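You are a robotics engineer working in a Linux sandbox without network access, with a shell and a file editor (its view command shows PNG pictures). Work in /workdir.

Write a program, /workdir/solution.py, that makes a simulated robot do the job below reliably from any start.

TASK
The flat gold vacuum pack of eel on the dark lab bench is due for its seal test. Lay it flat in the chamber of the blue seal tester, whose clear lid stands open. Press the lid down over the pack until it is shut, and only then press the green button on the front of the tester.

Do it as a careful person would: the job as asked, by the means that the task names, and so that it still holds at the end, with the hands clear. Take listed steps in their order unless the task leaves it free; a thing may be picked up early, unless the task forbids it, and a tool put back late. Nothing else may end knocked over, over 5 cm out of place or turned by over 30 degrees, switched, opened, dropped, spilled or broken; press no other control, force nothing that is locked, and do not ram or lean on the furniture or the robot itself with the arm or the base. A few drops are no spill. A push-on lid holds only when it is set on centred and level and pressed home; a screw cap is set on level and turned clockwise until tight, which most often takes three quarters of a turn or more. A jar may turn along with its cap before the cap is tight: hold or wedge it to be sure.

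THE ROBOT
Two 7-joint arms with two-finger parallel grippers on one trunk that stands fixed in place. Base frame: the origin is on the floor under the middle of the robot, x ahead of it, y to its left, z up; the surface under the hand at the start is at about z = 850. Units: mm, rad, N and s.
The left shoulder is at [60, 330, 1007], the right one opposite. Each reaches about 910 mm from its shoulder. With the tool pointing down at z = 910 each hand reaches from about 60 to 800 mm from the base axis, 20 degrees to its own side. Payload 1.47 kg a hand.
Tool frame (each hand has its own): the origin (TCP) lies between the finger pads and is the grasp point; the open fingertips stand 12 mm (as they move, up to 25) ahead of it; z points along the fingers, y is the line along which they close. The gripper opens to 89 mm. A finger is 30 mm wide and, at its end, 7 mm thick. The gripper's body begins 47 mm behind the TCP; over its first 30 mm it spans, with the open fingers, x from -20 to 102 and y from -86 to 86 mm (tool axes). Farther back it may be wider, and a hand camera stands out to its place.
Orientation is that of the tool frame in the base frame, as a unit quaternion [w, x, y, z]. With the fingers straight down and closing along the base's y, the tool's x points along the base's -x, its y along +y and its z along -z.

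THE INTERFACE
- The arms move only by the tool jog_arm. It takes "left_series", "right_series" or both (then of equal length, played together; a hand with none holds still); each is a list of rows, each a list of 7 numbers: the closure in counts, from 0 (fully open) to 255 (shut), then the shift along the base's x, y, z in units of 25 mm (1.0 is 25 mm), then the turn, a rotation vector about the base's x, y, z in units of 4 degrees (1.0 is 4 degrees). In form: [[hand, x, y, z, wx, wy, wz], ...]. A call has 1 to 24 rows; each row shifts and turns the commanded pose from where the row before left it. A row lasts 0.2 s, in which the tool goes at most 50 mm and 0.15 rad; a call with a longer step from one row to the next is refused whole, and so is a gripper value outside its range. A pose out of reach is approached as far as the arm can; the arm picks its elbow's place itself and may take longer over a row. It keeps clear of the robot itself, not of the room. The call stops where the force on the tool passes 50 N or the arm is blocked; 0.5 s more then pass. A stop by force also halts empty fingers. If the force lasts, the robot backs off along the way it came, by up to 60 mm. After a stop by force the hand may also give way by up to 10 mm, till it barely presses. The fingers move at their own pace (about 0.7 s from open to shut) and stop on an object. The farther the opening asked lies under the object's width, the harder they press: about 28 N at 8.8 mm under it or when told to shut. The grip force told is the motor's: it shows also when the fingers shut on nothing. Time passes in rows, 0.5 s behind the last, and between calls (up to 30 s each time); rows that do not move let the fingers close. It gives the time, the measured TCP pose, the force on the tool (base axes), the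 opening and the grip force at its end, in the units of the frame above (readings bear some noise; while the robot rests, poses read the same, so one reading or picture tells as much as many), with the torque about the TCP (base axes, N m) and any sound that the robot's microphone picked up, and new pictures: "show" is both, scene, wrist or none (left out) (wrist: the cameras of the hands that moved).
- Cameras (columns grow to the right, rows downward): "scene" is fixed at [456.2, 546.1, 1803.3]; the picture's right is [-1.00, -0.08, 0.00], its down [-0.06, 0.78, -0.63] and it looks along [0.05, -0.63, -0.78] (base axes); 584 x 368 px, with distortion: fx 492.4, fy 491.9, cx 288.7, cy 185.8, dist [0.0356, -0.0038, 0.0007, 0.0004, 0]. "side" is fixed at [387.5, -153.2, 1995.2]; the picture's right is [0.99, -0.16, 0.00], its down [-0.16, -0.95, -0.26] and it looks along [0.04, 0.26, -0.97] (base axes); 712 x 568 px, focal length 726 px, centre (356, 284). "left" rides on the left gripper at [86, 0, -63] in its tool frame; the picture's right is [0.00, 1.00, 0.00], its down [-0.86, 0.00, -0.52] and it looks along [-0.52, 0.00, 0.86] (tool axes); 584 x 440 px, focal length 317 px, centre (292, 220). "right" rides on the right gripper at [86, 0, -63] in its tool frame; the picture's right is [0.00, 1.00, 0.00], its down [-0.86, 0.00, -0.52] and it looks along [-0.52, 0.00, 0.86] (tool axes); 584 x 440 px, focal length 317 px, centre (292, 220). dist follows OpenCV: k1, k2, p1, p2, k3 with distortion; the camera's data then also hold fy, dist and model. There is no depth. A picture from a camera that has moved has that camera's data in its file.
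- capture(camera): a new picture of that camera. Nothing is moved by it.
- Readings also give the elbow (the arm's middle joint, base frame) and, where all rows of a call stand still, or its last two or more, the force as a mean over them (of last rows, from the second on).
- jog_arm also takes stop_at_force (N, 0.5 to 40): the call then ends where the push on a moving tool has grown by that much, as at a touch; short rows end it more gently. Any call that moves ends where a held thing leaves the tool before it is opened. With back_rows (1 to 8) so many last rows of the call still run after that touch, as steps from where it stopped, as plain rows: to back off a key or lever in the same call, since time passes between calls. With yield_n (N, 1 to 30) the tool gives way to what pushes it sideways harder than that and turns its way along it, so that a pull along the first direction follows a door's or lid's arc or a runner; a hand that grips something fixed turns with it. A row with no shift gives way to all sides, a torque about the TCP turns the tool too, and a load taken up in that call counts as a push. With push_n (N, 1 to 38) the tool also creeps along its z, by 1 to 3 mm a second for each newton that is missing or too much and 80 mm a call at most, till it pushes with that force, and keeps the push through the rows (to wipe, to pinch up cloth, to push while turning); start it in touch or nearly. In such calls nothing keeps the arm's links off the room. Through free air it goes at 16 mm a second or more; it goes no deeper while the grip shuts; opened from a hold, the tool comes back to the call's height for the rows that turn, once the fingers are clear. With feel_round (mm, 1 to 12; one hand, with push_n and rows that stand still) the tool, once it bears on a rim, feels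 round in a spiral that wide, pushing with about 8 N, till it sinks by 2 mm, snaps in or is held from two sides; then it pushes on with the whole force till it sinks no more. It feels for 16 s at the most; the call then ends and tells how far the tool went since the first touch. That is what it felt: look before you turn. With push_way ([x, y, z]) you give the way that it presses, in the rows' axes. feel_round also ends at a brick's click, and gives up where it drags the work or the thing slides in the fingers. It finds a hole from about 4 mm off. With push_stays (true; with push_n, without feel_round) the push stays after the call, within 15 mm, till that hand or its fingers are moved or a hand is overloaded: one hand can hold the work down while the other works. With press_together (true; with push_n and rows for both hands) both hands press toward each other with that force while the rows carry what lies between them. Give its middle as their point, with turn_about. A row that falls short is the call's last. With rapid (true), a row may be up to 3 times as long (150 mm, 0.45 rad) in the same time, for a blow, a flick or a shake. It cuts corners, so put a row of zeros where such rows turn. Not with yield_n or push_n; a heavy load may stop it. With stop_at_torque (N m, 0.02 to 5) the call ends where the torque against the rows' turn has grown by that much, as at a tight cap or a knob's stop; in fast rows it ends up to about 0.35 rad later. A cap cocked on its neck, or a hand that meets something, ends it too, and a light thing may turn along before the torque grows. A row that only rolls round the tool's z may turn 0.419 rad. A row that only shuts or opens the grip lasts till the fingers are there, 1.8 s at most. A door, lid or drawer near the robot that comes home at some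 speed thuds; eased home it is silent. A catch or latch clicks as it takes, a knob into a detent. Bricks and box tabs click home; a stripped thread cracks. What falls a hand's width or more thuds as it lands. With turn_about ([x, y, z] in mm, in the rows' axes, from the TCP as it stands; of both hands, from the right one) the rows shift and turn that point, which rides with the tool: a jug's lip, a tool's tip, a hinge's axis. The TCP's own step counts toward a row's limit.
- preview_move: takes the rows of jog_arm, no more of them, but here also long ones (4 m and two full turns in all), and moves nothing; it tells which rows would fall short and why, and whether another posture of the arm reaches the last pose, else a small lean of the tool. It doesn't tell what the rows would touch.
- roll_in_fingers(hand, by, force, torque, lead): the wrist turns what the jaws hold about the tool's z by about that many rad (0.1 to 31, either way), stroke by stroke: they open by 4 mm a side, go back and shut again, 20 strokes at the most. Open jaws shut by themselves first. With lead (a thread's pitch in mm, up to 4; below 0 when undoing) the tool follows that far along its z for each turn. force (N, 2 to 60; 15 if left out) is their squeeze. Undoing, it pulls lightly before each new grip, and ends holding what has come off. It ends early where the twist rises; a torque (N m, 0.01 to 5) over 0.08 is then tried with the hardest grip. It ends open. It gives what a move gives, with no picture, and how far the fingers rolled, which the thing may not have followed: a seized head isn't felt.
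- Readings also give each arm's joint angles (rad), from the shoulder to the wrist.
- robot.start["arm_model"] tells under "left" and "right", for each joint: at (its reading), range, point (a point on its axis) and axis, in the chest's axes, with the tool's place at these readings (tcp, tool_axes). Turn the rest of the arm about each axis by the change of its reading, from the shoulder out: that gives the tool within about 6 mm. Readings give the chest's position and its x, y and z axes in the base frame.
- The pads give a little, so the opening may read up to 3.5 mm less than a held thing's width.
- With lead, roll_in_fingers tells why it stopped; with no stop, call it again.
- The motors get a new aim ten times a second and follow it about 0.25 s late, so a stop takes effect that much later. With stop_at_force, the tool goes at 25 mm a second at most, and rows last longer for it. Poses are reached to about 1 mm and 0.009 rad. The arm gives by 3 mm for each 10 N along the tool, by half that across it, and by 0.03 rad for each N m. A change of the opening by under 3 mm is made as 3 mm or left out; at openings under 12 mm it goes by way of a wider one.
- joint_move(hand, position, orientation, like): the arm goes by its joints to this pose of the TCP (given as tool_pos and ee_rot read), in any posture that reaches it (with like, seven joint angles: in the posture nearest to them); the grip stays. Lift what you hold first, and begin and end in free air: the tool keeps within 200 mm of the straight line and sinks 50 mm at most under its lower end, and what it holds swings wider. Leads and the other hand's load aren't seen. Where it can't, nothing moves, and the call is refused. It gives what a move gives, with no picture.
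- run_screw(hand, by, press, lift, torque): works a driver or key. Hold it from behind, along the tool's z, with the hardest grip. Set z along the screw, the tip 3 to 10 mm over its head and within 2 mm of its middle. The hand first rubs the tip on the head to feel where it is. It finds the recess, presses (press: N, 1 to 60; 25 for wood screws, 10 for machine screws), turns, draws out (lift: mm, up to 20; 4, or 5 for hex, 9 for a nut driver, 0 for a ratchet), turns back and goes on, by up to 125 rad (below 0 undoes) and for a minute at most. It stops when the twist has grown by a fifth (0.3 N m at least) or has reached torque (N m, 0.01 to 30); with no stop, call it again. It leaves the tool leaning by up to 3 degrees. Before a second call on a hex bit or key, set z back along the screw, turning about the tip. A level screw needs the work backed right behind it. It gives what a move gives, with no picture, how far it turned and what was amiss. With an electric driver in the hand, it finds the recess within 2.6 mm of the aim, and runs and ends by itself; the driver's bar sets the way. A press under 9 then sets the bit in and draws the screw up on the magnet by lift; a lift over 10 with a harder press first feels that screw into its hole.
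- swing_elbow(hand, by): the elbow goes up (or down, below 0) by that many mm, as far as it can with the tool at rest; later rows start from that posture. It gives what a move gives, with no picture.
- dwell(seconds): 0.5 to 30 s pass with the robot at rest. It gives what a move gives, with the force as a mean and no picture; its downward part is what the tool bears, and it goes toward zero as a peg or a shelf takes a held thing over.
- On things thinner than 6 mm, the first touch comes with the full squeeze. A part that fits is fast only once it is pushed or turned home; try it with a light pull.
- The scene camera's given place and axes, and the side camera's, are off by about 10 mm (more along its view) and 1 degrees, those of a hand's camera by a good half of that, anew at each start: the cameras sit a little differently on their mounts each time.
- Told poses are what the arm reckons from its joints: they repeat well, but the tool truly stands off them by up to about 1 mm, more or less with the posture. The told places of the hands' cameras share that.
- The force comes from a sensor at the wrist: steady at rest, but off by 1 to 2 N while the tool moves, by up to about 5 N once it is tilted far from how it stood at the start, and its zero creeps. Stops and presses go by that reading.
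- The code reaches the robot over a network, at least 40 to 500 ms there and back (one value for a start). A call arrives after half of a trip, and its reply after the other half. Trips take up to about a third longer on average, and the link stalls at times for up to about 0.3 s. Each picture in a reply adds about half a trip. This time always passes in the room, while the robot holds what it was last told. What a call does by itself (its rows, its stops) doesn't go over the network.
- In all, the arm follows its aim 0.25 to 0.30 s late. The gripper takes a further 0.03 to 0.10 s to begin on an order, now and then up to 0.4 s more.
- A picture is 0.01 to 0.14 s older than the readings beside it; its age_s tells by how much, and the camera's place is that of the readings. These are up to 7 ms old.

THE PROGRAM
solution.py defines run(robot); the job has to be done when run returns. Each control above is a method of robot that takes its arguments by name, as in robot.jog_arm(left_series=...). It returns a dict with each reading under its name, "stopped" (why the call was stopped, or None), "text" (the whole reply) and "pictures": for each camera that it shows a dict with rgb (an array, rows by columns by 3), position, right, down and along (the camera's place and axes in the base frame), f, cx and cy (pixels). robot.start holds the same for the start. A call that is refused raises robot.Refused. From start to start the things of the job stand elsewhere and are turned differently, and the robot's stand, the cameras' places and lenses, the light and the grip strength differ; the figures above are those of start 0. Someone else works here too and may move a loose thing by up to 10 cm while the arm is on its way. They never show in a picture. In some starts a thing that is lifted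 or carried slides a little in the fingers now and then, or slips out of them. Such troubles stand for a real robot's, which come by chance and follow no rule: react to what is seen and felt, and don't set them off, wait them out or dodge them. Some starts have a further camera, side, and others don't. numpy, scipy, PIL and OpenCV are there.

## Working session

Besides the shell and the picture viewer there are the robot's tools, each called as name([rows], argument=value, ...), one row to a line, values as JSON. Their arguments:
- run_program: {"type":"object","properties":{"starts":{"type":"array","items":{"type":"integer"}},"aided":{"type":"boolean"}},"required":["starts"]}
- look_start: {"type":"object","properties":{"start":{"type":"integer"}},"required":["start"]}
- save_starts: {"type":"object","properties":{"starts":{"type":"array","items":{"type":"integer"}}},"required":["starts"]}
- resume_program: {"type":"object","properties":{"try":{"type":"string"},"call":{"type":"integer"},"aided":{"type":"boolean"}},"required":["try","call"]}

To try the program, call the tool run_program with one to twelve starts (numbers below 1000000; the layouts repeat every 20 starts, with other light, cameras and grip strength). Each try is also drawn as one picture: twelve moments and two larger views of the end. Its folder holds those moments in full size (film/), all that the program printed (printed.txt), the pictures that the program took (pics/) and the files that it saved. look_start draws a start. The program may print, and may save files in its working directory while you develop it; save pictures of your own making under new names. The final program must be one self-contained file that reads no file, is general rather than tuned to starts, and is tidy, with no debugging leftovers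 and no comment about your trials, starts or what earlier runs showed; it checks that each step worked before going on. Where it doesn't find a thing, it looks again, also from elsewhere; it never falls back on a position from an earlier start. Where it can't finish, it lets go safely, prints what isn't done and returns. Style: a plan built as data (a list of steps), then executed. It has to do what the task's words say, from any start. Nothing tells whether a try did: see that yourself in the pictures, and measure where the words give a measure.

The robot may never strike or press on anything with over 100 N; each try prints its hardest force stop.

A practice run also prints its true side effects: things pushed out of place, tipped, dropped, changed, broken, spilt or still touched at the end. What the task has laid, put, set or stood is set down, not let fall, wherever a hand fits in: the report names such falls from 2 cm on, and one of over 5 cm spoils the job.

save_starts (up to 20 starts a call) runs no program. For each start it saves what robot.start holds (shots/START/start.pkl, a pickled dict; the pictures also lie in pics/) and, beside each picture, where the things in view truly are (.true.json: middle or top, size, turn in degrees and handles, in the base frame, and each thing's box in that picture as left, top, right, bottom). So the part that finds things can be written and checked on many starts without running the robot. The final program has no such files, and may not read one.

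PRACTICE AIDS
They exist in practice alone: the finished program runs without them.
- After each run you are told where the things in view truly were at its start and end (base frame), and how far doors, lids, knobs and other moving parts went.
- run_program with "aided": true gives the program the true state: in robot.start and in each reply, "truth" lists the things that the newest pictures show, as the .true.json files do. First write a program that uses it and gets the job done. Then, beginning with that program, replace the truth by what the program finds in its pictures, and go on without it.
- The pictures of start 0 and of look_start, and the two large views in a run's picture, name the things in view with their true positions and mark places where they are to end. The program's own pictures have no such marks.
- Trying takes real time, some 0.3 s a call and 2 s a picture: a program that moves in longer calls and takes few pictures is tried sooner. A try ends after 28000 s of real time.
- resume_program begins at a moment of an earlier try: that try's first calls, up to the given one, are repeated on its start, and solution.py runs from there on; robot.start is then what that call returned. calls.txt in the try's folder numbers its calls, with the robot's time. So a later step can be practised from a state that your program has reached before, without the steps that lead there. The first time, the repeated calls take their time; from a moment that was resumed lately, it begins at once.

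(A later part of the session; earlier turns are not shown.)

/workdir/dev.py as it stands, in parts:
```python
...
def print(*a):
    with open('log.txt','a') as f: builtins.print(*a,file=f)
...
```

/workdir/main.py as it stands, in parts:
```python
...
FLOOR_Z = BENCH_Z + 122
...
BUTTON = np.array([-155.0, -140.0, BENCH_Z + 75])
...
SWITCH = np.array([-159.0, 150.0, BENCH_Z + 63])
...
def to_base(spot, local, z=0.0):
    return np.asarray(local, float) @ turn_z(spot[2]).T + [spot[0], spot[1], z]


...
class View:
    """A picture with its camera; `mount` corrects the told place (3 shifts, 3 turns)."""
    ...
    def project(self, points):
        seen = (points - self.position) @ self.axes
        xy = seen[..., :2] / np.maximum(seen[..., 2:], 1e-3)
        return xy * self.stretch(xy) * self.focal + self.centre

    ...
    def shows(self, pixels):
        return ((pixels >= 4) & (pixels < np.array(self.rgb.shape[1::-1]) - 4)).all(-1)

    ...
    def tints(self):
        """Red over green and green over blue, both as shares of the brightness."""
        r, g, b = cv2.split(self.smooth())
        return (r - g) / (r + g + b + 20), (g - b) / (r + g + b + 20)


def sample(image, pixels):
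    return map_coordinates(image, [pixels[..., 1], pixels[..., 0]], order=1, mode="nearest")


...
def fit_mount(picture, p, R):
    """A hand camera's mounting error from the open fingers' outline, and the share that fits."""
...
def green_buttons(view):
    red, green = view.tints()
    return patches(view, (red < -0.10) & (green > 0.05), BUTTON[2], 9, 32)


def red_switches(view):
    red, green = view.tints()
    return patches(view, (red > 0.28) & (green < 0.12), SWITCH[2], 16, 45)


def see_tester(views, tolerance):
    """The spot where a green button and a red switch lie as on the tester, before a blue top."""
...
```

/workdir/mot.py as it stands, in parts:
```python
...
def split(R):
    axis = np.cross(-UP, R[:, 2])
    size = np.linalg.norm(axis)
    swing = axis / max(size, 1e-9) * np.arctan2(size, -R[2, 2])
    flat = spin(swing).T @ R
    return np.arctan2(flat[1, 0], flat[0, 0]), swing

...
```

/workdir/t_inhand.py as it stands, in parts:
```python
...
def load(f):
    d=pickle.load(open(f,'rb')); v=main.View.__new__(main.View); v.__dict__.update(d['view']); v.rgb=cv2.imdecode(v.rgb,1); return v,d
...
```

run_program(starts=[9,5], aided=true)

```text
start 9: the program ran to its end; ended at 281 s after 132 calls; force stops 0; side effects: none; picture: runs/026_start9/film.png
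truly, at the start (base frame, mm): vacuum-packed eel middle [298.0, -3.0, 858.0], turned 93.0 degrees; seal tester chamber top [590.0, 150.0, 972.0], turned -90.0 degrees; seal tester lid middle [719.0, 150.0, 1165.0], turned to 96.0 degrees (shut 0.0, open 96.0); seal tester test button middle [432.0, 10.0, 925.0], slid to -0.0 (shut 0.0, open 4.0); seal tester power switch middle [429.0, 300.0, 915.0], turned to 90.0 degrees (shut 0.0, open 90.0)
truly, at the end (base frame, mm): vacuum-packed eel middle [586.0, 155.0, 980.0], turned 90.0 degrees; seal tester chamber top [590.0, 150.0, 972.0], turned -90.0 degrees; seal tester lid middle [590.0, 150.0, 1031.0], turned to -0.0 degrees (shut 0.0, open 96.0); seal tester test button middle [432.0, 10.0, 925.0], slid to -0.0 (shut 0.0, open 4.0); seal tester power switch middle [429.0, 300.0, 915.0], turned to 90.0 degrees (shut 0.0, open 90.0)
truly, parts that move: seal tester lid turns from 0 (shut) to 96 (open) degrees: 96 at the start, -0 to 96 on the way, -0 at the end; seal tester test button slides from 0 (shut) to 4 (open) mm: -0 at the start, -0 to 2.9 on the way, -0 at the end; seal tester power switch turns from 0 (shut) to 90 (open) degrees: 90 at the start, 90 to 90 on the way, 90 at the end; north lab bench sixth unit top drawer slides from 0 (shut) to 432 (open) mm: 0 at the start, 0 to 0 on the way, 0 at the end; north lab bench fifth unit top drawer slides from 0 (shut) to 432 (open) mm: 0 at the start, 0 to 0 on the way, 0 at the end
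could not bring the pack over the chamber: the left arm did not get through (stopped in row 10 (left hand): the held thing left the tool; the commanded pose is now the measured one)
could not bring the pack over the chamber: the left arm did not get through (stopped in row 8 (left hand): the held thing left the tool; the commanded pose is now the measured one)
could not lay the pack in the chamber: given up on purpose

start 5: the program ran to its end; ended at 216 s after 106 calls; force stops 0; side effects: none; picture: runs/026_start5/film.png
truly, at the start (base frame, mm): vacuum-packed eel middle [432.0, -207.0, 858.0], turned -119.0 degrees; seal tester chamber top [690.0, 50.0, 972.0], turned -90.0 degrees; seal tester lid middle [819.0, 50.0, 1165.0], turned to 96.0 degrees (shut 0.0, open 96.0); seal tester test button middle [532.0, -90.0, 925.0], slid to -0.0 (shut 0.0, open 4.0); seal tester power switch middle [529.0, 200.0, 915.0], turned to 90.0 degrees (shut 0.0, open 90.0)
truly, at the end (base frame, mm): vacuum-packed eel middle [684.0, 52.0, 980.0], turned -91.0 degrees; seal tester chamber top [690.0, 50.0, 972.0], turned -90.0 degrees; seal tester lid middle [690.0, 50.0, 1031.0], turned to -0.0 degrees (shut 0.0, open 96.0); seal tester test button middle [532.0, -90.0, 925.0], slid to -0.0 (shut 0.0, open 4.0)
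truly, parts that move: seal tester lid turns from 0 (shut) to 96 (open) degrees: 96 at the start, -0 to 96 on the way, -0 at the end; seal tester test button slides from 0 (shut) to 4 (open) mm: -0 at the start, -0 to 3.6 on the way, -0 at the end; seal tester power switch turns from 0 (shut) to 90 (open) degrees: 90 at the start, 90 to 90 on the way, 90 at the end; north lab bench sixth unit top drawer slides from 0 (shut) to 432 (open) mm: 0 at the start, 0 to 0 on the way, 0 at the end; north lab bench fifth unit top drawer slides from 0 (shut) to 432 (open) mm: 0 at the start, 0 to 0 on the way, 0 at the end
could not lay the pack in the chamber: given up on purpose
```

```bash
cd /workdir && echo '{}' > hook.json && cp main.py solution.py && cp main.py old/main_v5.py && grep -h -A9 "could not" runs/026_start*/log.txt | cut -c1-110
```

```text
could not lay the pack in the chamber: given up on purpose
  #22 l n1 t54 [ 686.8   95.9 1095.8] F [-0.3  0.3 -1.9] g 72.7 21.5 q [ 0.5  0.7 -0.2  0.8  0.1  1.5 -1.3] e 
  #23 l n11 t56 [ 429.6   97.2 1079. ] F [ 0.   0.2 -1.6] g 72.7 21.0 q [ 0.7 -0.1 -0.1  1.9 -0.   1.4 -1. ] e
  #24 l n24 f5 t62 [429.9  96.9 959. ] F [-0.2  0.1 -1.7] g 72.7 20.9 q [ 0.6 -0.1 -0.1  2.2 -0.   1.1 -1. ] e
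  #25 l n20 f5 t66 [429.9  97.1 871.6] F [-0.2  0.  -0.6] g 72.7 20.8 q [ 0.6  0.  -0.1  2.3  0.   0.8 -1. ] e
  #26 l n2 t68 [429.9  97.1 871.6] F [ 0.  -0.1 -0.1] g 88.7 0.1 q [ 0.6  0.  -0.1  2.3  0.   0.8 -1. ] e [ 11
  #27 l n4 t69 [429.8  96.9 921.9] F [-0.1  0.3 -0.1] g 88.7 0.0 q [ 0.6 -0.1 -0.1  2.2 -0.   0.9 -1. ] e [  9
  #28 l n6 t71 [ 429.6   97.1 1151.7] F [-0.3  0.2 -0.1] g 88.7 0.0 q [ 0.6 -0.1 -0.   1.6 -0.   1.6 -1. ] e [
  #29 l n23 t76 [ 199.3  329.3 1257.4] F [ 0.   0.4 -0.1] g 88.7 0.1 q [-0.2 -0.8  0.1  1.8  0.   2.2  1.5] e 
  #30 joint_move l t77 [ 200.2  330.1 1257.6] q [-0.  -0.8  0.   1.8  0.   2.2  1.5] e [-115  323 1248] 
--
could not bring the pack over the chamber: the left arm did not get through (stopped in row 10 (left hand): th
  #28 l n2 t63 [ 348.9  109.1 1078.3] F [ 0.  -0.3  0.3] g 74.9 0.0 q [ 0.9 -0.4 -0.2  2.1 -0.1  1.4 -0.9] e [
  #29 l n4 t65 [ 348.7  108.7 1128. ] F [0.1 0.  0.1] g 74.9 0.0 q [ 0.9 -0.4 -0.2  1.9 -0.1  1.6 -0.9] e [  3
  #30 l n1 t66 [ 348.7  108.9 1151.8] F [ 0.2 -0.3  0. ] g 88.9 0.1 q [ 0.9 -0.3 -0.2  1.9 -0.1  1.6 -0.9] e [
  #31 l n23 t72 [ 199.5  329.8 1257.5] F [ 0.1 -0.2  0.3] g 88.9 0.1 q [-0.1 -0.8  0.   1.8  0.   2.2  1.5] e 
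  #32 joint_move l t73 [ 200.2  330.  1256.7] q [-0.  -0.8  0.   1.8  0.   2.2  1.5] e [-116  323 1247] 
  > fit_sides 0.36 cpu0.0
  > track_pack [321.5 146.5] 90 z850 score 0.18 flat 0.00 err [-24.5  19.5  -0.2] true [346.0, 127.0, 858.0] t
  > fit_sides 0.98 cpu0.0
  > track_pack [347.5 129. ] 90 z850 score 0.86 flat 1.00 err [ 1.5  2.  -0.1] true [346.0, 127.0, 858.0] tilt
--
could not bring the pack over the chamber: the left arm did not get through (stopped in row 8 (left hand): the
  #46 l n2 t99 [ 345.5   80.7 1079.6] F [ 0.  -0.2  0.3] g 74.9 0.1 q [ 1.1 -0.4 -0.3  2.1 -0.1  1.4 -0.7] e [
  #47 l n4 t100 [ 345.4   80.8 1129.6] F [0.2 0.  0.2] g 74.9 0.0 q [ 1.1 -0.3 -0.3  1.9 -0.1  1.6 -0.7] e [  
  #48 l n1 t102 [ 345.3   81.3 1151.4] F [ 0.2 -0.2  0.4] g 88.9 0.1 q [ 1.1 -0.3 -0.3  1.8 -0.1  1.6 -0.8] e 
  #49 l n23 t107 [ 200.6  329.8 1257.7] F [ 0.4 -0.2  0.2] g 88.9 0.1 q [ 0.1 -0.8 -0.   1.8 -0.   2.2  1.7] e
  #50 joint_move l t108 [ 200.   329.9 1257.4] q [-0.  -0.8  0.   1.8  0.   2.2  1.6] e [-115  325 1247] 
  > fit_sides 0.38 cpu0.0
  > track_pack [315.1 145. ] 89 z850 score 0.18 flat 0.00 err [-23.9  19.    0.1] true [339.0, 126.0, 858.0] t
  > fit_sides 0.98 cpu0.0
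  > track_pack [340.1 128.5] 89 z850 score 0.88 flat 1.00 err [ 1.1  2.5 -0. ] true [339.0, 126.0, 858.0] tilt
--
could not lay the pack in the chamber: given up on purpose
  #66 l n1 t138 [ 586.   107.9 1079.6] F [-0.1 -0.1 -1.2] g 72.9 24.8 q [ 0.8  0.4 -0.6  1.3  0.2  1.6 -1.3] e
  #67 l n11 t141 [ 329.5  109.5 1079.1] F [ 0.2  0.1 -1.4] g 72.9 24.2 q [ 1.1 -0.5 -0.3  2.1 -0.1  1.5 -0.7] 
  #68 l n24 f5 t147 [329.7 108.8 958.8] F [ 0.  -0.2 -1. ] g 72.9 24.7 q [ 1.1 -0.4 -0.4  2.5 -0.2  1.1 -0.7] 
  #69 l n20 f5 t151 [330.  108.8 871.2] F [-0.3  0.6  2.1] g 72.9 24.6 q [ 1.1 -0.3 -0.4  2.6 -0.2  0.8 -0.8] 
  #70 l n2 t153 [329.9 108.6 871.2] F [ 0.1 -0.3  0.5] g 88.9 0.0 q [ 1.1 -0.3 -0.4  2.6 -0.2  0.8 -0.8] e [  
  #71 l n4 t155 [330.  109.2 921.2] F [-0.1 -0.5  0.4] g 88.9 0.0 q [ 1.1 -0.4 -0.4  2.5 -0.2  1.  -0.7] e [  
  #72 l n6 t157 [ 329.9  109.3 1152.2] F [ 0.2 -0.4  0.2] g 88.9 0.1 q [ 1.1 -0.4 -0.3  1.9 -0.1  1.7 -0.8] e 
  #73 l n23 t162 [ 199.1  329.8 1258.3] F [ 0.3 -0.3  0.3] g 88.9 0.2 q [ 0.1 -0.8 -0.   1.8 -0.   2.2  1.6] e
  #74 joint_move l t163 [ 200.1  330.4 1257.1] q [-0.  -0.8  0.   1.8  0.   2.2  1.6] e [-116  324 1247] 
```

```bash
cd /workdir && grep -E '^  #(2[0-7]|4[0-5]|5[89]|6[0-5]) |slide_for|done: (pick|get)|could not' runs/026_start9/log.txt | sed -E 's/ q \[.*\] e \[[^]]*\]//' | cut -c1-130; echo; grep -E '^  #(1[0-9]|2[0-1]) |slide_for|done: (pick|get)|could not' runs/025_start9/log.txt | sed -E 's/ q \[.*\] e \[[^]]*\]//' | cut -c1-130
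```

```text
done: get over the pack
  #21 l n2 t49 [ 336.3 -135.9  886.1] F [-0.1  0.   0.4] g 88.9 0.0  
  #22 l n11 f3.5 t52 [ 335.6 -136.2  865.4] F [ 0.4 -0.3  0.9] g 88.9 0.3  TOUCH
  #23 l n1 t53 [ 335.5 -135.5  870.1] F [ 0.  -0.1  0.2] g 88.9 0.0  
  #24 l n2 t54 [ 335.4 -135.9  871. ] F [ 0.  -0.2  2.5] g 72.9 25.3  
  #25 l n4 t56 [ 335.7 -136.   882.1] F [ 0.1 -0.2 -1.5] g 72.9 25.3  
done: pick the pack up
  #26 l n8 t58 [ 335.7 -135.4 1078.3] F [ 0.1 -0.1 -1.6] g 72.9 24.8  
  #27 l n10 t61 [ 348.9  108.9 1078.5] F [-0.2 -0.6  0.1] g 58.9 0.2 thud STOP stopped in row 10 (left hand): the held thing left 
could not bring the pack over the chamber: the left arm did not get through (stopped in row 10 (left hand): the held thing left th
done: get over the pack
  #40 l n2 t88 [346.   81.  888.9] F [ 0.2 -0.1  0.5] g 88.9 0.0  
  #41 l n11 f3.5 t91 [346.3  80.6 865.4] F [ 0.2 -0.2  0.9] g 88.9 0.3  TOUCH
  #42 l n1 t92 [345.8  80.6 870.3] F [ 0.  -0.3  0.1] g 88.9 0.0  
  #43 l n2 t93 [346.   80.6 870.9] F [ 0.5 -0.5  2.4] g 72.9 24.7  
  #44 l n4 t95 [345.6  81.2 881.8] F [-0.1  0.2 -1.7] g 72.9 24.8  
done: pick the pack up
  #45 l n8 t97 [ 345.5   80.8 1079.3] F [ 0.  -0.2  0.4] g 58.9 0.1 thud STOP stopped in row 8 (left hand): the held thing left th
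could not bring the pack over the chamber: the left arm did not get through (stopped in row 8 (left hand): the held thing left the
done: get over the pack
  #58 l n2 t123 [339.9  81.6 886.8] F [-0.3 -0.4  0.6] g 88.9 0.0  
  #59 l n11 f3.5 t126 [339.1  80.9 865.2] F [ 0.1 -0.5  1.1] g 88.9 0.3  TOUCH
  #60 l n1 t127 [339.6  80.7 870.1] F [-0.1 -0.2  0.2] g 88.9 0.2  
  #61 l n2 t129 [339.5  80.8 871.1] F [-0.4 -0.5  2.2] g 72.9 24.8  
  #62 l n4 t130 [338.8  81.3 882.1] F [ 0.  -0.2 -1.4] g 72.9 24.9  
done: pick the pack up
  #63 l n8 t133 [ 338.7   81.4 1080.2] F [ 0.2 -0.3 -1.4] g 72.9 24.6  
  #64 l n2 t134 [ 349.4  108.9 1078.8] F [-0.1 -0.4 -1.5] g 72.9 24.7  
  #65 l n10 t137 [ 586.4  107.6 1079.9] F [ 0.  -0.2 -0.8] g 72.9 25.1  
could not lay the pack in the chamber: given up on purpose
done: get over the pack
done: pick the pack up

  #10 l n8 t31 [ 298.4  -47.9 1066. ] F [0.2 0.  0.3] g 88.9 0.0  
  #11 l n4 t33 [298.4 -48.7 914.6] F [0.1 0.  0.3] g 88.9 0.0  
done: get over the pack
  #13 l n2 t35 [300.3 -46.8 886.3] F [0.1 0.  0.4] g 88.9 0.1  
  #14 l n11 f3.5 t38 [300.5 -47.3 865.2] F [0.1 0.2 1. ] g 88.9 0.0  TOUCH
  #15 l n1 t39 [300.4 -47.3 870.3] F [-0.1 -0.1  0.2] g 88.9 0.1  
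  #16 l n2 t41 [300.4 -47.4 870.8] F [-0.8  0.4  3.7] g 72.9 24.8  
  #17 l n4 t42 [300.8 -47.5 882. ] F [ 0.   0.  -1.6] g 72.9 24.8  
done: pick the pack up
  #18 l n8 t45 [ 300.3  -47.1 1078.8] F [-0.1 -0.3 -1.7] g 72.9 25.7  
  #19 l n7 t47 [ 348.8  108.9 1078.5] F [ 0.  -0.4 -1.3] g 72.9 25.4  
  #20 l n10 t50 [ 585.5  107.8 1079.1] F [-0.5 -0.1 -1.3] g 72.9 25.2  
could not lower the lid: given up on purpose
```

```bash
cd /workdir && cmp main.py solution.py && echo same
```

```text
same
```

run_program(starts=[3112,3213,3314,3415,3516,3617,3718,3819,3900,4001,4102,4203])

```text
start 3112: the program ran to its end; ended at 128 s after 64 calls; force stops 0; side effects: none; picture: runs/027_start3112/film.png
truly, at the start (base frame, mm): vacuum-packed eel middle [380.0, -106.0, 858.0], turned -113.0 degrees; seal tester chamber top [640.0, 150.0, 972.0], turned -90.0 degrees; seal tester lid middle [769.0, 150.0, 1165.0], turned to 96.0 degrees (shut 0.0, open 96.0); seal tester test button middle [482.0, 10.0, 925.0], slid to -0.0 (shut 0.0, open 4.0); seal tester power switch middle [479.0, 300.0, 915.0], turned to 90.0 degrees (shut 0.0, open 90.0)
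truly, at the end (base frame, mm): vacuum-packed eel middle [633.0, 149.0, 980.0], turned -91.0 degrees; seal tester chamber top [640.0, 150.0, 972.0], turned -90.0 degrees; seal tester lid middle [640.0, 150.0, 1031.0], turned to -0.0 degrees (shut 0.0, open 96.0); seal tester test button middle [482.0, 10.0, 925.0], slid to -0.0 (shut 0.0, open 4.0); seal tester power switch middle [479.0, 300.0, 915.0], turned to 90.0 degrees (shut 0.0, open 90.0)
truly, parts that move: seal tester lid turns from 0 (shut) to 96 (open) degrees: 96 at the start, -0 to 96 on the way, -0 at the end; seal tester test button slides from 0 (shut) to 4 (open) mm: -0 at the start, -0 to 2.9 on the way, -0 at the end; seal tester power switch turns from 0 (shut) to 90 (open) degrees: 90 at the start, 90 to 90 on the way, 90 at the end; north lab bench sixth unit top drawer slides from 0 (shut) to 432 (open) mm: 0 at the start, 0 to 0 on the way, 0 at the end; north lab bench fifth unit top drawer slides from 0 (shut) to 432 (open) mm: 0 at the start, 0 to 0 on the way, 0 at the end
done: find the tester
done: find the pack
done: get over the pack
done: pick the pack up
done: bring the pack over the chamber
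done: lay the pack in the chamber
done: check that the pack lies flat
done: take the lid's handle
done: lower the lid
done: press the lid shut
done: press the green button
done: clear the hands

start 3213: the program ran to its end; ended at 126 s after 63 calls; force stops 0; side effects: none; picture: runs/027_start3213/film.png
truly, at the start (base frame, mm): vacuum-packed eel middle [388.0, -132.0, 858.0], turned -95.0 degrees; seal tester chamber top [640.0, 100.0, 972.0], turned -90.0 degrees; seal tester lid middle [769.0, 100.0, 1165.0], turned to 96.0 degrees (shut 0.0, open 96.0); seal tester test button middle [482.0, -40.0, 925.0], slid to -0.0 (shut 0.0, open 4.0); seal tester power switch middle [479.0, 250.0, 915.0], turned to 90.0 degrees (shut 0.0, open 90.0)
truly, at the end (base frame, mm): vacuum-packed eel middle [637.0, 95.0, 980.0], turned -90.0 degrees; seal tester chamber top [640.0, 100.0, 972.0], turned -90.0 degrees; seal tester lid middle [640.0, 100.0, 1031.0], turned to -0.0 degrees (shut 0.0, open 96.0); seal tester test button middle [482.0, -40.0, 925.0], slid to -0.0 (shut 0.0, open 4.0); seal tester power switch middle [479.0, 250.0, 915.0], turned to 90.0 degrees (shut 0.0, open 90.0)
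truly, parts that move: seal tester lid turns from 0 (shut) to 96 (open) degrees: 96 at the start, -0 to 96 on the way, -0 at the end; seal tester test button slides from 0 (shut) to 4 (open) mm: -0 at the start, -0 to 3.6 on the way, -0 at the end; seal tester power switch turns from 0 (shut) to 90 (open) degrees: 90 at the start, 90 to 90 on the way, 90 at the end; north lab bench sixth unit top drawer slides from 0 (shut) to 432 (open) mm: 0 at the start, 0 to 0 on the way, 0 at the end; north lab bench fifth unit top drawer slides from 0 (shut) to 432 (open) mm: 0 at the start, 0 to 0 on the way, 0 at the end
done: find the tester
done: find the pack
done: get over the pack
done: pick the pack up
done: bring the pack over the chamber
done: lay the pack in the chamber
done: check that the pack lies flat
done: take the lid's handle
done: lower the lid
done: press the lid shut
done: press the green button
done: clear the hands

start 3314: the program ran to its end; ended at 221 s after 104 calls; force stops 0; side effects: none; picture: runs/027_start3314/film.png
truly, at the start (base frame, mm): vacuum-packed eel middle [375.0, -87.0, 858.0], turned -77.0 degrees; seal tester chamber top [590.0, 50.0, 972.0], turned -90.0 degrees; seal tester lid middle [719.0, 50.0, 1165.0], turned to 96.0 degrees (shut 0.0, open 96.0); seal tester test button middle [432.0, -90.0, 925.0], slid to -0.0 (shut 0.0, open 4.0); seal tester power switch middle [429.0, 200.0, 915.0], turned to 90.0 degrees (shut 0.0, open 90.0); swab reader read button middle [512.0, 540.0, 920.0], slid to -0.0 (shut 0.0, open 4.0)
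truly, at the end (base frame, mm): vacuum-packed eel middle [588.0, 48.0, 980.0], turned -90.0 degrees; seal tester chamber top [590.0, 50.0, 972.0], turned -90.0 degrees; seal tester lid middle [590.0, 50.0, 1031.0], turned to -0.0 degrees (shut 0.0, open 96.0); seal tester test button middle [432.0, -90.0, 925.0], slid to -0.0 (shut 0.0, open 4.0); seal tester power switch middle [429.0, 200.0, 915.0], turned to 90.0 degrees (shut 0.0, open 90.0)
truly, parts that move: seal tester lid turns from 0 (shut) to 96 (open) degrees: 96 at the start, -0 to 96 on the way, -0 at the end; seal tester test button slides from 0 (shut) to 4 (open) mm: -0 at the start, -0 to 3.2 on the way, -0 at the end; seal tester power switch turns from 0 (shut) to 90 (open) degrees: 90 at the start, 90 to 90 on the way, 90 at the end; swab reader read button slides from 0 (shut) to 4 (open) mm: -0 at the start, -0 to -0 on the way, -0 at the end; swab reader lid turns from 0 (shut) to 96 (open) degrees: -0 at the start, -0 to -0 on the way, -0 at the end; north lab bench sixth unit top drawer slides from 0 (shut) to 432 (open) mm: 0 at the start, 0 to 0 on the way, 0 at the end; north lab bench fifth unit top drawer slides from 0 (shut) to 432 (open) mm: 0 at the start, 0 to 0 on the way, 0 at the end
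could not find the tester: the tester is nowhere to be seen
done: find the tester
done: find the pack
done: get over the pack
done: pick the pack up
done: bring the pack over the chamber
done: lay the pack in the chamber
done: check that the pack lies flat
done: take the lid's handle
done: lower the lid
done: press the lid shut
done: press the green button
done: clear the hands

start 3415: the program ran to its end; ended at 141 s after 64 calls; force stops 0; side effects: none; picture: runs/027_start3415/film.png
truly, at the start (base frame, mm): vacuum-packed eel middle [396.0, -229.0, 858.0], turned 46.0 degrees; seal tester chamber top [640.0, 100.0, 972.0], turned -90.0 degrees; seal tester lid middle [769.0, 100.0, 1165.0], turned to 96.0 degrees (shut 0.0, open 96.0); seal tester test button middle [482.0, -40.0, 925.0], slid to -0.0 (shut 0.0, open 4.0); seal tester power switch middle [479.0, 250.0, 915.0], turned to 90.0 degrees (shut 0.0, open 90.0)
truly, at the end (base frame, mm): vacuum-packed eel middle [635.0, 98.0, 980.0], turned 90.0 degrees; seal tester chamber top [640.0, 100.0, 972.0], turned -90.0 degrees; seal tester lid middle [640.0, 100.0, 1031.0], turned to -0.0 degrees (shut 0.0, open 96.0); seal tester test button middle [482.0, -40.0, 925.0], slid to -0.0 (shut 0.0, open 4.0); seal tester power switch middle [479.0, 250.0, 915.0], turned to 90.0 degrees (shut 0.0, open 90.0)
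truly, parts that move: seal tester lid turns from 0 (shut) to 96 (open) degrees: 96 at the start, -0 to 96 on the way, -0 at the end; seal tester test button slides from 0 (shut) to 4 (open) mm: -0 at the start, -0 to 3.2 on the way, -0 at the end; seal tester power switch turns from 0 (shut) to 90 (open) degrees: 90 at the start, 90 to 90 on the way, 90 at the end; north lab bench sixth unit top drawer slides from 0 (shut) to 432 (open) mm: 0 at the start, 0 to 0 on the way, 0 at the end
done: find the tester
done: find the pack
done: get over the pack
done: pick the pack up
done: bring the pack over the chamber
done: lay the pack in the chamber
done: check that the pack lies flat
done: take the lid's handle
done: lower the lid
done: press the lid shut
done: press the green button
done: clear the hands

start 3516: the program ran to its end; ended at 134 s after 63 calls; force stops 0; side effects: none; picture: runs/027_start3516/film.png
truly, at the start (base frame, mm): vacuum-packed eel middle [354.0, -162.0, 858.0], turned 180.0 degrees; seal tester chamber top [590.0, 150.0, 972.0], turned -90.0 degrees; seal tester lid middle [719.0, 150.0, 1165.0], turned to 96.0 degrees (shut 0.0, open 96.0); seal tester test button middle [432.0, 10.0, 925.0], slid to -0.0 (shut 0.0, open 4.0); seal tester power switch middle [429.0, 300.0, 915.0], turned to 90.0 degrees (shut 0.0, open 90.0)
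truly, at the end (base frame, mm): vacuum-packed eel middle [587.0, 149.0, 980.0], turned -91.0 degrees; seal tester chamber top [590.0, 150.0, 972.0], turned -90.0 degrees; seal tester lid middle [590.0, 150.0, 1031.0], turned to -0.0 degrees (shut 0.0, open 96.0); seal tester test button middle [432.0, 10.0, 925.0], slid to -0.0 (shut 0.0, open 4.0); seal tester power switch middle [429.0, 300.0, 915.0], turned to 90.0 degrees (shut 0.0, open 90.0)
truly, parts that move: seal tester lid turns from 0 (shut) to 96 (open) degrees: 96 at the start, -0 to 96 on the way, -0 at the end; seal tester test button slides from 0 (shut) to 4 (open) mm: -0 at the start, -0 to 3.6 on the way, -0 at the end; seal tester power switch turns from 0 (shut) to 90 (open) degrees: 90 at the start, 90 to 90 on the way, 90 at the end; north lab bench sixth unit top drawer slides from 0 (shut) to 432 (open) mm: 0 at the start, 0 to 0 on the way, 0 at the end; north lab bench fifth unit top drawer slides from 0 (shut) to 432 (open) mm: 0 at the start, 0 to 0 on the way, 0 at the end
done: find the tester
done: find the pack
done: get over the pack
done: pick the pack up
done: bring the pack over the chamber
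done: lay the pack in the chamber
done: check that the pack lies flat
done: take the lid's handle
done: lower the lid
done: press the lid shut
done: press the green button
done: clear the hands

start 3617: the program ran to its end; ended at 146 s after 63 calls; force stops 0; side effects: none; picture: runs/027_start3617/film.png
truly, at the start (base frame, mm): vacuum-packed eel middle [403.0, -212.0, 858.0], turned -12.0 degrees; seal tester chamber top [590.0, 100.0, 972.0], turned -90.0 degrees; seal tester lid middle [719.0, 100.0, 1165.0], turned to 96.0 degrees (shut 0.0, open 96.0); seal tester test button middle [432.0, -40.0, 925.0], slid to -0.0 (shut 0.0, open 4.0); seal tester power switch middle [429.0, 250.0, 915.0], turned to 90.0 degrees (shut 0.0, open 90.0); swab reader read button middle [512.0, 590.0, 920.0], slid to -0.0 (shut 0.0, open 4.0)
truly, at the end (base frame, mm): vacuum-packed eel middle [588.0, 100.0, 980.0], turned 89.0 degrees; seal tester chamber top [590.0, 100.0, 972.0], turned -90.0 degrees; seal tester lid middle [590.0, 100.0, 1031.0], turned to -0.0 degrees (shut 0.0, open 96.0); seal tester test button middle [432.0, -40.0, 925.0], slid to -0.0 (shut 0.0, open 4.0); seal tester power switch middle [429.0, 250.0, 915.0], turned to 90.0 degrees (shut 0.0, open 90.0)
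truly, parts that move: seal tester lid turns from 0 (shut) to 96 (open) degrees: 96 at the start, -0 to 96 on the way, -0 at the end; seal tester test button slides from 0 (shut) to 4 (open) mm: -0 at the start, -0 to 3.2 on the way, -0 at the end; seal tester power switch turns from 0 (shut) to 90 (open) degrees: 90 at the start, 90 to 90 on the way, 90 at the end; swab reader read button slides from 0 (shut) to 4 (open) mm: -0 at the start, -0 to -0 on the way, -0 at the end; north lab bench sixth unit top drawer slides from 0 (shut) to 432 (open) mm: 0 at the start, 0 to 0 on the way, 0 at the end; north lab bench fifth unit top drawer slides from 0 (shut) to 432 (open) mm: 0 at the start, 0 to 0 on the way, 0 at the end
done: find the tester
done: find the pack
done: get over the pack
done: pick the pack up
done: bring the pack over the chamber
done: lay the pack in the chamber
done: check that the pack lies flat
done: take the lid's handle
done: lower the lid
done: press the lid shut
done: press the green button
done: clear the hands

start 3718: the program ran to its end; ended at 149 s after 75 calls; force stops 0; side effects: none; picture: runs/027_start3718/film.png
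truly, at the start (base frame, mm): vacuum-packed eel middle [335.0, -78.0, 858.0], turned -120.0 degrees; seal tester chamber top [590.0, 50.0, 972.0], turned -90.0 degrees; seal tester lid middle [719.0, 50.0, 1165.0], turned to 96.0 degrees (shut 0.0, open 96.0); seal tester test button middle [432.0, -90.0, 925.0], slid to -0.0 (shut 0.0, open 4.0); seal tester power switch middle [429.0, 200.0, 915.0], turned to 90.0 degrees (shut 0.0, open 90.0); swab reader read button middle [512.0, 540.0, 920.0], slid to -0.0 (shut 0.0, open 4.0)
truly, at the end (base frame, mm): vacuum-packed eel middle [588.0, 47.0, 980.0], turned -91.0 degrees; seal tester chamber top [590.0, 50.0, 972.0], turned -90.0 degrees; seal tester lid middle [590.0, 50.0, 1031.0], turned to -0.0 degrees (shut 0.0, open 96.0); seal tester test button middle [432.0, -90.0, 925.0], slid to -0.0 (shut 0.0, open 4.0); seal tester power switch middle [429.0, 200.0, 915.0], turned to 90.0 degrees (shut 0.0, open 90.0)
truly, parts that move: seal tester lid turns from 0 (shut) to 96 (open) degrees: 96 at the start, -0 to 96 on the way, -0 at the end; seal tester test button slides from 0 (shut) to 4 (open) mm: -0 at the start, -0 to 3.2 on the way, -0 at the end; seal tester power switch turns from 0 (shut) to 90 (open) degrees: 90 at the start, 90 to 90 on the way, 90 at the end; swab reader read button slides from 0 (shut) to 4 (open) mm: -0 at the start, -0 to -0 on the way, -0 at the end; north lab bench sixth unit top drawer slides from 0 (shut) to 432 (open) mm: 0 at the start, 0 to 0 on the way, 0 at the end; north lab bench fifth unit top drawer slides from 0 (shut) to 432 (open) mm: 0 at the start, 0 to 0 on the way, 0 at the end
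done: find the tester
done: find the pack
done: get over the pack
done: pick the pack up
done: bring the pack over the chamber
done: lay the pack in the chamber
done: check that the pack lies flat
done: take the lid's handle
done: lower the lid
done: press the lid shut
done: press the green button
done: clear the hands

start 3819: the program ran to its end; ended at 149 s after 73 calls; force stops 0; side effects: none; picture: runs/027_start3819/film.png
truly, at the start (base frame, mm): vacuum-packed eel middle [394.0, 175.0, 858.0], turned -85.0 degrees; seal tester chamber top [640.0, 100.0, 972.0], turned -90.0 degrees; seal tester lid middle [769.0, 100.0, 1165.0], turned to 96.0 degrees (shut 0.0, open 96.0); seal tester test button middle [482.0, -40.0, 925.0], slid to -0.0 (shut 0.0, open 4.0); seal tester power switch middle [479.0, 250.0, 915.0], turned to 90.0 degrees (shut 0.0, open 90.0)
truly, at the end (base frame, mm): vacuum-packed eel middle [636.0, 101.0, 980.0], turned -90.0 degrees; seal tester chamber top [640.0, 100.0, 972.0], turned -90.0 degrees; seal tester lid middle [640.0, 100.0, 1031.0], turned to -0.0 degrees (shut 0.0, open 96.0); seal tester test button middle [482.0, -40.0, 925.0], slid to -0.0 (shut 0.0, open 4.0); seal tester power switch middle [479.0, 250.0, 915.0], turned to 90.0 degrees (shut 0.0, open 90.0)
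truly, parts that move: seal tester lid turns from 0 (shut) to 96 (open) degrees: 96 at the start, -0 to 96 on the way, -0 at the end; seal tester test button slides from 0 (shut) to 4 (open) mm: -0 at the start, -0 to 3.3 on the way, -0 at the end; seal tester power switch turns from 0 (shut) to 90 (open) degrees: 90 at the start, 90 to 90 on the way, 90 at the end; north lab bench fifth unit top drawer slides from 0 (shut) to 432 (open) mm: 0 at the start, 0 to 0 on the way, 0 at the end; swab reader read button slides from 0 (shut) to 4 (open) mm: -0 at the start, -0 to -0 on the way, -0 at the end; north lab bench fifth unit second drawer slides from 0 (shut) to 432 (open) mm: 0 at the start, 0 to 0 on the way, 0 at the end; north lab bench sixth unit top drawer slides from 0 (shut) to 432 (open) mm: 0 at the start, 0 to 0 on the way, 0 at the end
done: find the tester
done: find the pack
done: get over the pack
done: pick the pack up
done: bring the pack over the chamber
done: lay the pack in the chamber
done: check that the pack lies flat
done: take the lid's handle
done: lower the lid
done: press the lid shut
done: press the green button
done: clear the hands

start 3900: the program ran to its end; ended at 134 s after 63 calls; force stops 0; side effects: none; picture: runs/027_start3900/film.png
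truly, at the start (base frame, mm): vacuum-packed eel middle [330.0, -48.0, 858.0], turned 63.0 degrees; seal tester chamber top [590.0, 150.0, 972.0], turned -90.0 degrees; seal tester lid middle [719.0, 150.0, 1165.0], turned to 96.0 degrees (shut 0.0, open 96.0); seal tester test button middle [432.0, 10.0, 925.0], slid to -0.0 (shut 0.0, open 4.0); seal tester power switch middle [429.0, 300.0, 915.0], turned to 90.0 degrees (shut 0.0, open 90.0)
truly, at the end (base frame, mm): vacuum-packed eel middle [585.0, 149.0, 980.0], turned 90.0 degrees; seal tester chamber top [590.0, 150.0, 972.0], turned -90.0 degrees; seal tester lid middle [590.0, 150.0, 1031.0], turned to -0.0 degrees (shut 0.0, open 96.0); seal tester test button middle [432.0, 10.0, 925.0], slid to -0.0 (shut 0.0, open 4.0); seal tester power switch middle [429.0, 300.0, 915.0], turned to 90.0 degrees (shut 0.0, open 90.0)
truly, parts that move: seal tester lid turns from 0 (shut) to 96 (open) degrees: 96 at the start, -0 to 96 on the way, -0 at the end; seal tester test button slides from 0 (shut) to 4 (open) mm: -0 at the start, -0 to 2.8 on the way, -0 at the end; seal tester power switch turns from 0 (shut) to 90 (open) degrees: 90 at the start, 90 to 90 on the way, 90 at the end; north lab bench sixth unit top drawer slides from 0 (shut) to 432 (open) mm: 0 at the start, 0 to 0 on the way, 0 at the end
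done: find the tester
done: find the pack
done: get over the pack
done: pick the pack up
done: bring the pack over the chamber
done: lay the pack in the chamber
done: check that the pack lies flat
done: take the lid's handle
done: lower the lid
done: press the lid shut
done: press the green button
done: clear the hands

start 4001: the program ran to its end; ended at 173 s after 89 calls; force stops 0; side effects: none; picture: runs/027_start4001/film.png
truly, at the start (base frame, mm): vacuum-packed eel middle [304.0, -166.0, 858.0], turned -85.0 degrees; seal tester chamber top [590.0, 50.0, 972.0], turned -90.0 degrees; seal tester lid middle [719.0, 50.0, 1165.0], turned to 96.0 degrees (shut 0.0, open 96.0); seal tester test button middle [432.0, -90.0, 925.0], slid to -0.0 (shut 0.0, open 4.0); seal tester power switch middle [429.0, 200.0, 915.0], turned to 90.0 degrees (shut 0.0, open 90.0); swab reader read button middle [512.0, 540.0, 920.0], slid to -0.0 (shut 0.0, open 4.0)
truly, at the end (base frame, mm): vacuum-packed eel middle [587.0, 48.0, 980.0], turned -90.0 degrees; seal tester chamber top [590.0, 50.0, 972.0], turned -90.0 degrees; seal tester lid middle [590.0, 50.0, 1031.0], turned to -0.0 degrees (shut 0.0, open 96.0); seal tester test button middle [432.0, -90.0, 925.0], slid to -0.0 (shut 0.0, open 4.0); seal tester power switch middle [429.0, 200.0, 915.0], turned to 90.0 degrees (shut 0.0, open 90.0)
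truly, parts that move: seal tester lid turns from 0 (shut) to 96 (open) degrees: 96 at the start, -0 to 96 on the way, -0 at the end; seal tester test button slides from 0 (shut) to 4 (open) mm: -0 at the start, -0 to 3.6 on the way, -0 at the end; seal tester power switch turns from 0 (shut) to 90 (open) degrees: 90 at the start, 90 to 90 on the way, 90 at the end; swab reader read button slides from 0 (shut) to 4 (open) mm: -0 at the start, -0 to -0 on the way, -0 at the end; north lab bench sixth unit top drawer slides from 0 (shut) to 432 (open) mm: 0 at the start, 0 to 0 on the way, 0 at the end; north lab bench fifth unit top drawer slides from 0 (shut) to 432 (open) mm: 0 at the start, 0 to 0 on the way, 0 at the end
done: find the tester
done: find the pack
done: get over the pack
done: pick the pack up
could not bring the pack over the chamber: the left arm did not get through (stopped in row 5 (left hand): the held thing left the tool; the commanded pose is now the measured one)
done: find the pack
done: get over the pack
done: pick the pack up
done: bring the pack over the chamber
done: lay the pack in the chamber
done: check that the pack lies flat
done: take the lid's handle
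done: lower the lid
done: press the lid shut
done: press the green button
done: clear the hands

start 4102: the program ran to its end; ended at 146 s after 73 calls; force stops 0; side effects: none; picture: runs/027_start4102/film.png
truly, at the start (base frame, mm): vacuum-packed eel middle [420.0, 222.0, 858.0], turned -87.0 degrees; seal tester chamber top [640.0, 100.0, 972.0], turned -90.0 degrees; seal tester lid middle [769.0, 100.0, 1165.0], turned to 96.0 degrees (shut 0.0, open 96.0); seal tester test button middle [482.0, -40.0, 925.0], slid to -0.0 (shut 0.0, open 4.0); seal tester power switch middle [479.0, 250.0, 915.0], turned to 90.0 degrees (shut 0.0, open 90.0)
truly, at the end (base frame, mm): vacuum-packed eel middle [636.0, 103.0, 980.0], turned -91.0 degrees; seal tester chamber top [640.0, 100.0, 972.0], turned -90.0 degrees; seal tester lid middle [640.0, 100.0, 1031.0], turned to -0.0 degrees (shut 0.0, open 96.0); seal tester test button middle [482.0, -40.0, 925.0], slid to -0.0 (shut 0.0, open 4.0); seal tester power switch middle [479.0, 250.0, 915.0], turned to 90.0 degrees (shut 0.0, open 90.0)
truly, parts that move: seal tester lid turns from 0 (shut) to 96 (open) degrees: 96 at the start, -0 to 96 on the way, -0 at the end; seal tester test button slides from 0 (shut) to 4 (open) mm: -0 at the start, -0 to 3.2 on the way, -0 at the end; seal tester power switch turns from 0 (shut) to 90 (open) degrees: 90 at the start, 90 to 90 on the way, 90 at the end; swab reader read button slides from 0 (shut) to 4 (open) mm: -0 at the start, -0 to -0 on the way, -0 at the end; north lab bench fifth unit top drawer slides from 0 (shut) to 432 (open) mm: 0 at the start, 0 to 0 on the way, 0 at the end; north lab bench fifth unit second drawer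 slides from 0 (shut) to 432 (open) mm: 0 at the start, 0 to 0 on the way, 0 at the end; north lab bench sixth unit top drawer slides from 0 (shut) to 432 (open) mm: 0 at the start, 0 to 0 on the way, 0 at the end
done: find the tester
done: find the pack
done: get over the pack
done: pick the pack up
done: bring the pack over the chamber
done: lay the pack in the chamber
done: check that the pack lies flat
done: take the lid's handle
done: lower the lid
done: press the lid shut
done: press the green button
done: clear the hands

start 4203: the program ran to its end; ended at 211 s after 111 calls; force stops 0; side effects: none; picture: runs/027_start4203/film.png
truly, at the start (base frame, mm): vacuum-packed eel middle [455.0, -274.0, 858.0], turned -39.0 degrees; seal tester chamber top [640.0, 50.0, 972.0], turned -90.0 degrees; seal tester lid middle [769.0, 50.0, 1165.0], turned to 96.0 degrees (shut 0.0, open 96.0); seal tester test button middle [482.0, -90.0, 925.0], slid to -0.0 (shut 0.0, open 4.0); seal tester power switch middle [479.0, 200.0, 915.0], turned to 90.0 degrees (shut 0.0, open 90.0); swab reader read button middle [562.0, 540.0, 920.0], slid to -0.0 (shut 0.0, open 4.0)
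truly, at the end (base frame, mm): vacuum-packed eel middle [635.0, 49.0, 980.0], turned -91.0 degrees; seal tester chamber top [640.0, 50.0, 972.0], turned -90.0 degrees; seal tester lid middle [640.0, 50.0, 1031.0], turned to -0.0 degrees (shut 0.0, open 96.0); seal tester test button middle [482.0, -90.0, 925.0], slid to -0.0 (shut 0.0, open 4.0)
truly, parts that move: seal tester lid turns from 0 (shut) to 96 (open) degrees: 96 at the start, -0 to 96 on the way, -0 at the end; seal tester test button slides from 0 (shut) to 4 (open) mm: -0 at the start, -0 to 2.8 on the way, -0 at the end; seal tester power switch turns from 0 (shut) to 90 (open) degrees: 90 at the start, 90 to 90 on the way, 90 at the end; swab reader read button slides from 0 (shut) to 4 (open) mm: -0 at the start, -0 to -0 on the way, -0 at the end; north lab bench sixth unit top drawer slides from 0 (shut) to 432 (open) mm: 0 at the start, 0 to 0 on the way, 0 at the end; north lab bench fifth unit top drawer slides from 0 (shut) to 432 (open) mm: 0 at the start, 0 to 0 on the way, 0 at the end; north lab bench fifth unit second drawer slides from 0 (shut) to 432 (open) mm: 0 at the start, 0 to 0 on the way, 0 at the end
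done: find the tester
done: find the pack
done: get over the pack
done: pick the pack up
could not bring the pack over the chamber: the left arm did not get through (stopped in row 14 (left hand): the held thing left the tool; the commanded pose is now the measured one)
done: find the pack
done: get over the pack
done: pick the pack up
could not bring the pack over the chamber: the left arm did not get through (stopped in row 5 (left hand): the held thing left the tool; the commanded pose is now the measured one)
done: find the pack
done: get over the pack
done: pick the pack up
done: bring the pack over the chamber
done: lay the pack in the chamber
done: check that the pack lies flat
done: take the lid's handle
done: lower the lid
done: press the lid shut
done: press the green button
done: clear the hands
```

```bash
cd /workdir && ls runs/027_start3314/pics | grep png | head -40 | tr '\n' ' '; cat runs/027_start3314/pics/$(ls runs/027_start3314/pics | grep left.json | sed -n 2p) | head -c 600; python3 - <<'EOF'
import glob,cv2,numpy as np
P=[p for p in sorted(glob.glob('/workdir/runs/027_start3314/pics/*.png')) if 'left' in p][:12]
ims=[]
for p in P:
    im=cv2.resize(cv2.imread(p),(380,286)); cv2.putText(im,p.split('/')[-1],(3,14),0,.5,(255,0,255),1); ims.append(im)
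cv2.imwrite('/workdir/v/t.png',np.vstack([np.hstack(ims[i:i+4]) for i in range(0,12,4)]))
EOF
```

```text
000_left.png 000_right.png 000_scene.png 000_side.png 010_left.png 011_scene.png 012_side.png 014_left.png 017_left.png 019_left.png 022_left.png 024_left.png 027_left.png 036_left.png 037_scene.png 038_side.png 040_left.png 043_left.png 045_left.png 048_left.png 052_left.png 062_left.png 066_left.png 079_left.png 089_left.png 121_left.png 126_left.png {"position": [315.2, 29.7, 1152.9], "right": [-0.2905, 0.9569, -0.0017], "down": [0.8163, 0.2487, 0.5213], "along": [0.4992, 0.15, -0.8534], "f": 317.0, "cx": 292.0, "cy": 220.0, "age_s": 0.031}
```

View /workdir/v/t.png

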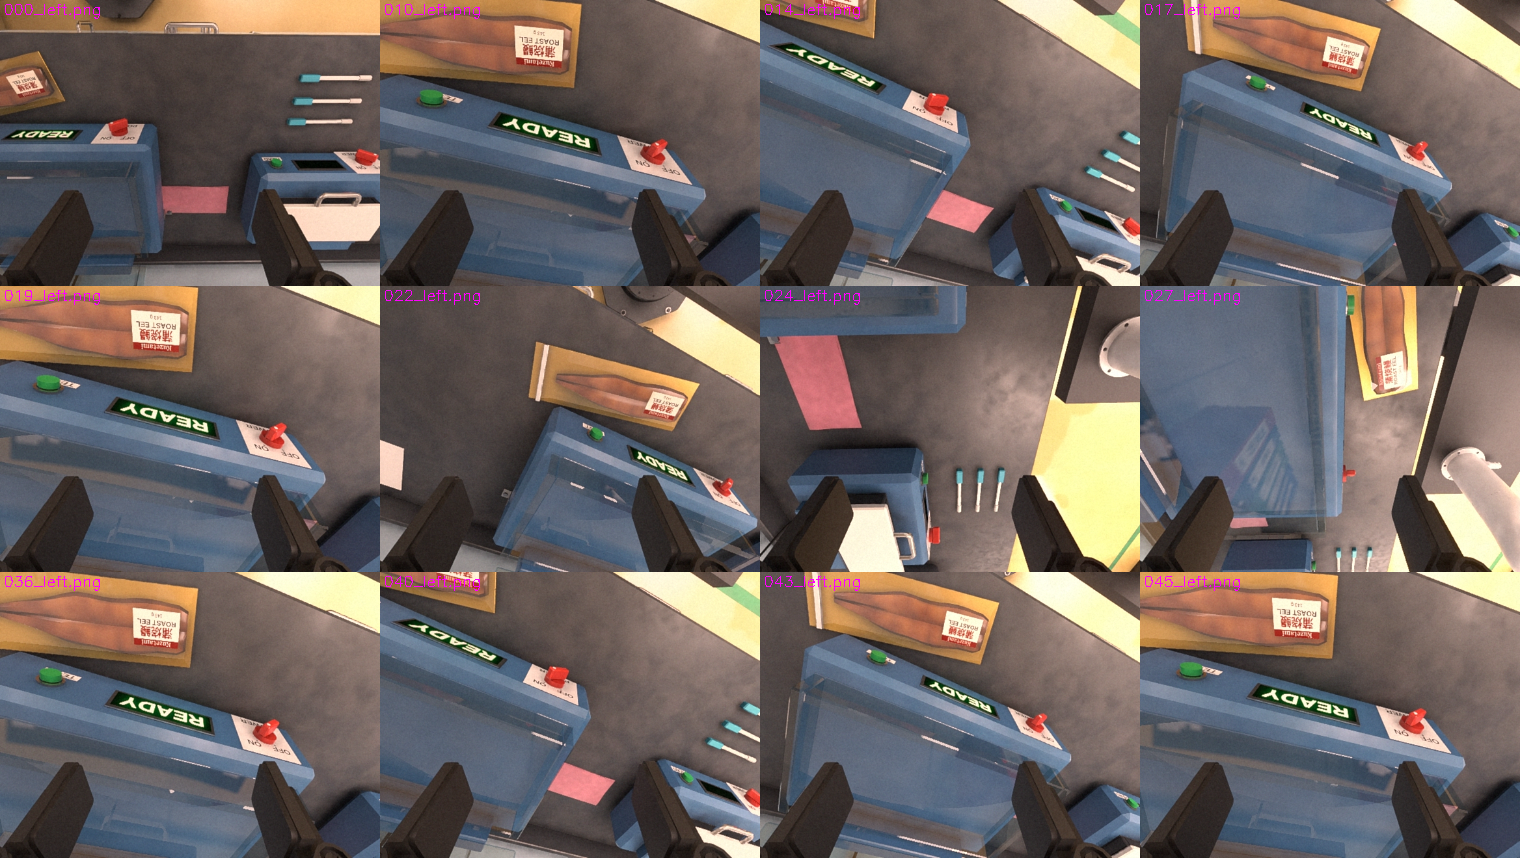

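```bash
cd /workdir && cat > t_tester.py <<'EOF'
import json,cv2,numpy as np,main,sys,glob
from main import *
np.set_printoptions(precision=2,suppress=True)
def pic(p):
    d=json.load(open(p[:-4]+'.json')); d={k:(np.array(v) if isinstance(v,list) else v) for k,v in d.items()}; d['rgb']=cv2.imread(p)[...,::-1].copy(); return d
def view(p):
    d=pic(p); ax=np.array([d['right'],d['down'],d['along']]).T
    T=np.array([[0,1,0],[-0.856,0,-0.517],[-0.517,0,0.856]]).T
    R=ax@T.T; P=d['position']-R@[86,0,-63]
    m,f=fit_mount(d,P,R); return View(d,m),f
if __name__=='__main__':
  for n in ('010','019','036','045'):
    v,f=view('runs/027_start3314/pics/%s_left.png'%n)
    spot=np.array([590,50,0.])
    top = np.array(list(product((-135, -60, 0, 60), np.linspace(-190, 190, 9), [FLOOR_Z])))
    px=v.project(to_base(spot,top)); r,g=v.tints(); t=sample(g,px)[v.shows(px)]
    print(n,'fit',round(f,2),'buttons',np.round(green_buttons(v)).tolist(),'switches',np.round(red_switches(v)).tolist(),'blue',(t<-0.06).mean().round(2),np.percentile(t,[10,50,90]),see_tester([v],10))
    for nm,P in (('btn',BUTTON),('sw',SWITCH)):
        q=v.project(to_base(spot,P)); print('   ',nm,sample(r,q[None]),sample(g,q[None]))
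EOF
python3 t_tester.py
```

```text
010 fit 0.99 buttons [[432.0, -87.0, 925.0]] switches [[431.0, 203.0, 913.0]] blue 0.38 [-0.07 -0.05  0.02] None
    btn [-0.33] [0.27]
    sw [0.44] [0.03]
019 fit 0.99 buttons [[432.0, -87.0, 925.0]] switches [[431.0, 203.0, 913.0]] blue 0.34 [-0.07 -0.05  0.02] None
    btn [-0.32] [0.26]
    sw [0.44] [0.03]
036 fit 0.99 buttons [[432.0, -87.0, 925.0]] switches [[431.0, 203.0, 913.0]] blue 0.31 [-0.07 -0.05  0.02] None
    btn [-0.32] [0.26]
    sw [0.43] [0.03]
045 fit 0.99 buttons [[432.0, -87.0, 925.0]] switches [[431.0, 203.0, 913.0]] blue 0.34 [-0.07 -0.05  0.01] None
    btn [-0.33] [0.27]
    sw [0.44] [0.03]
```

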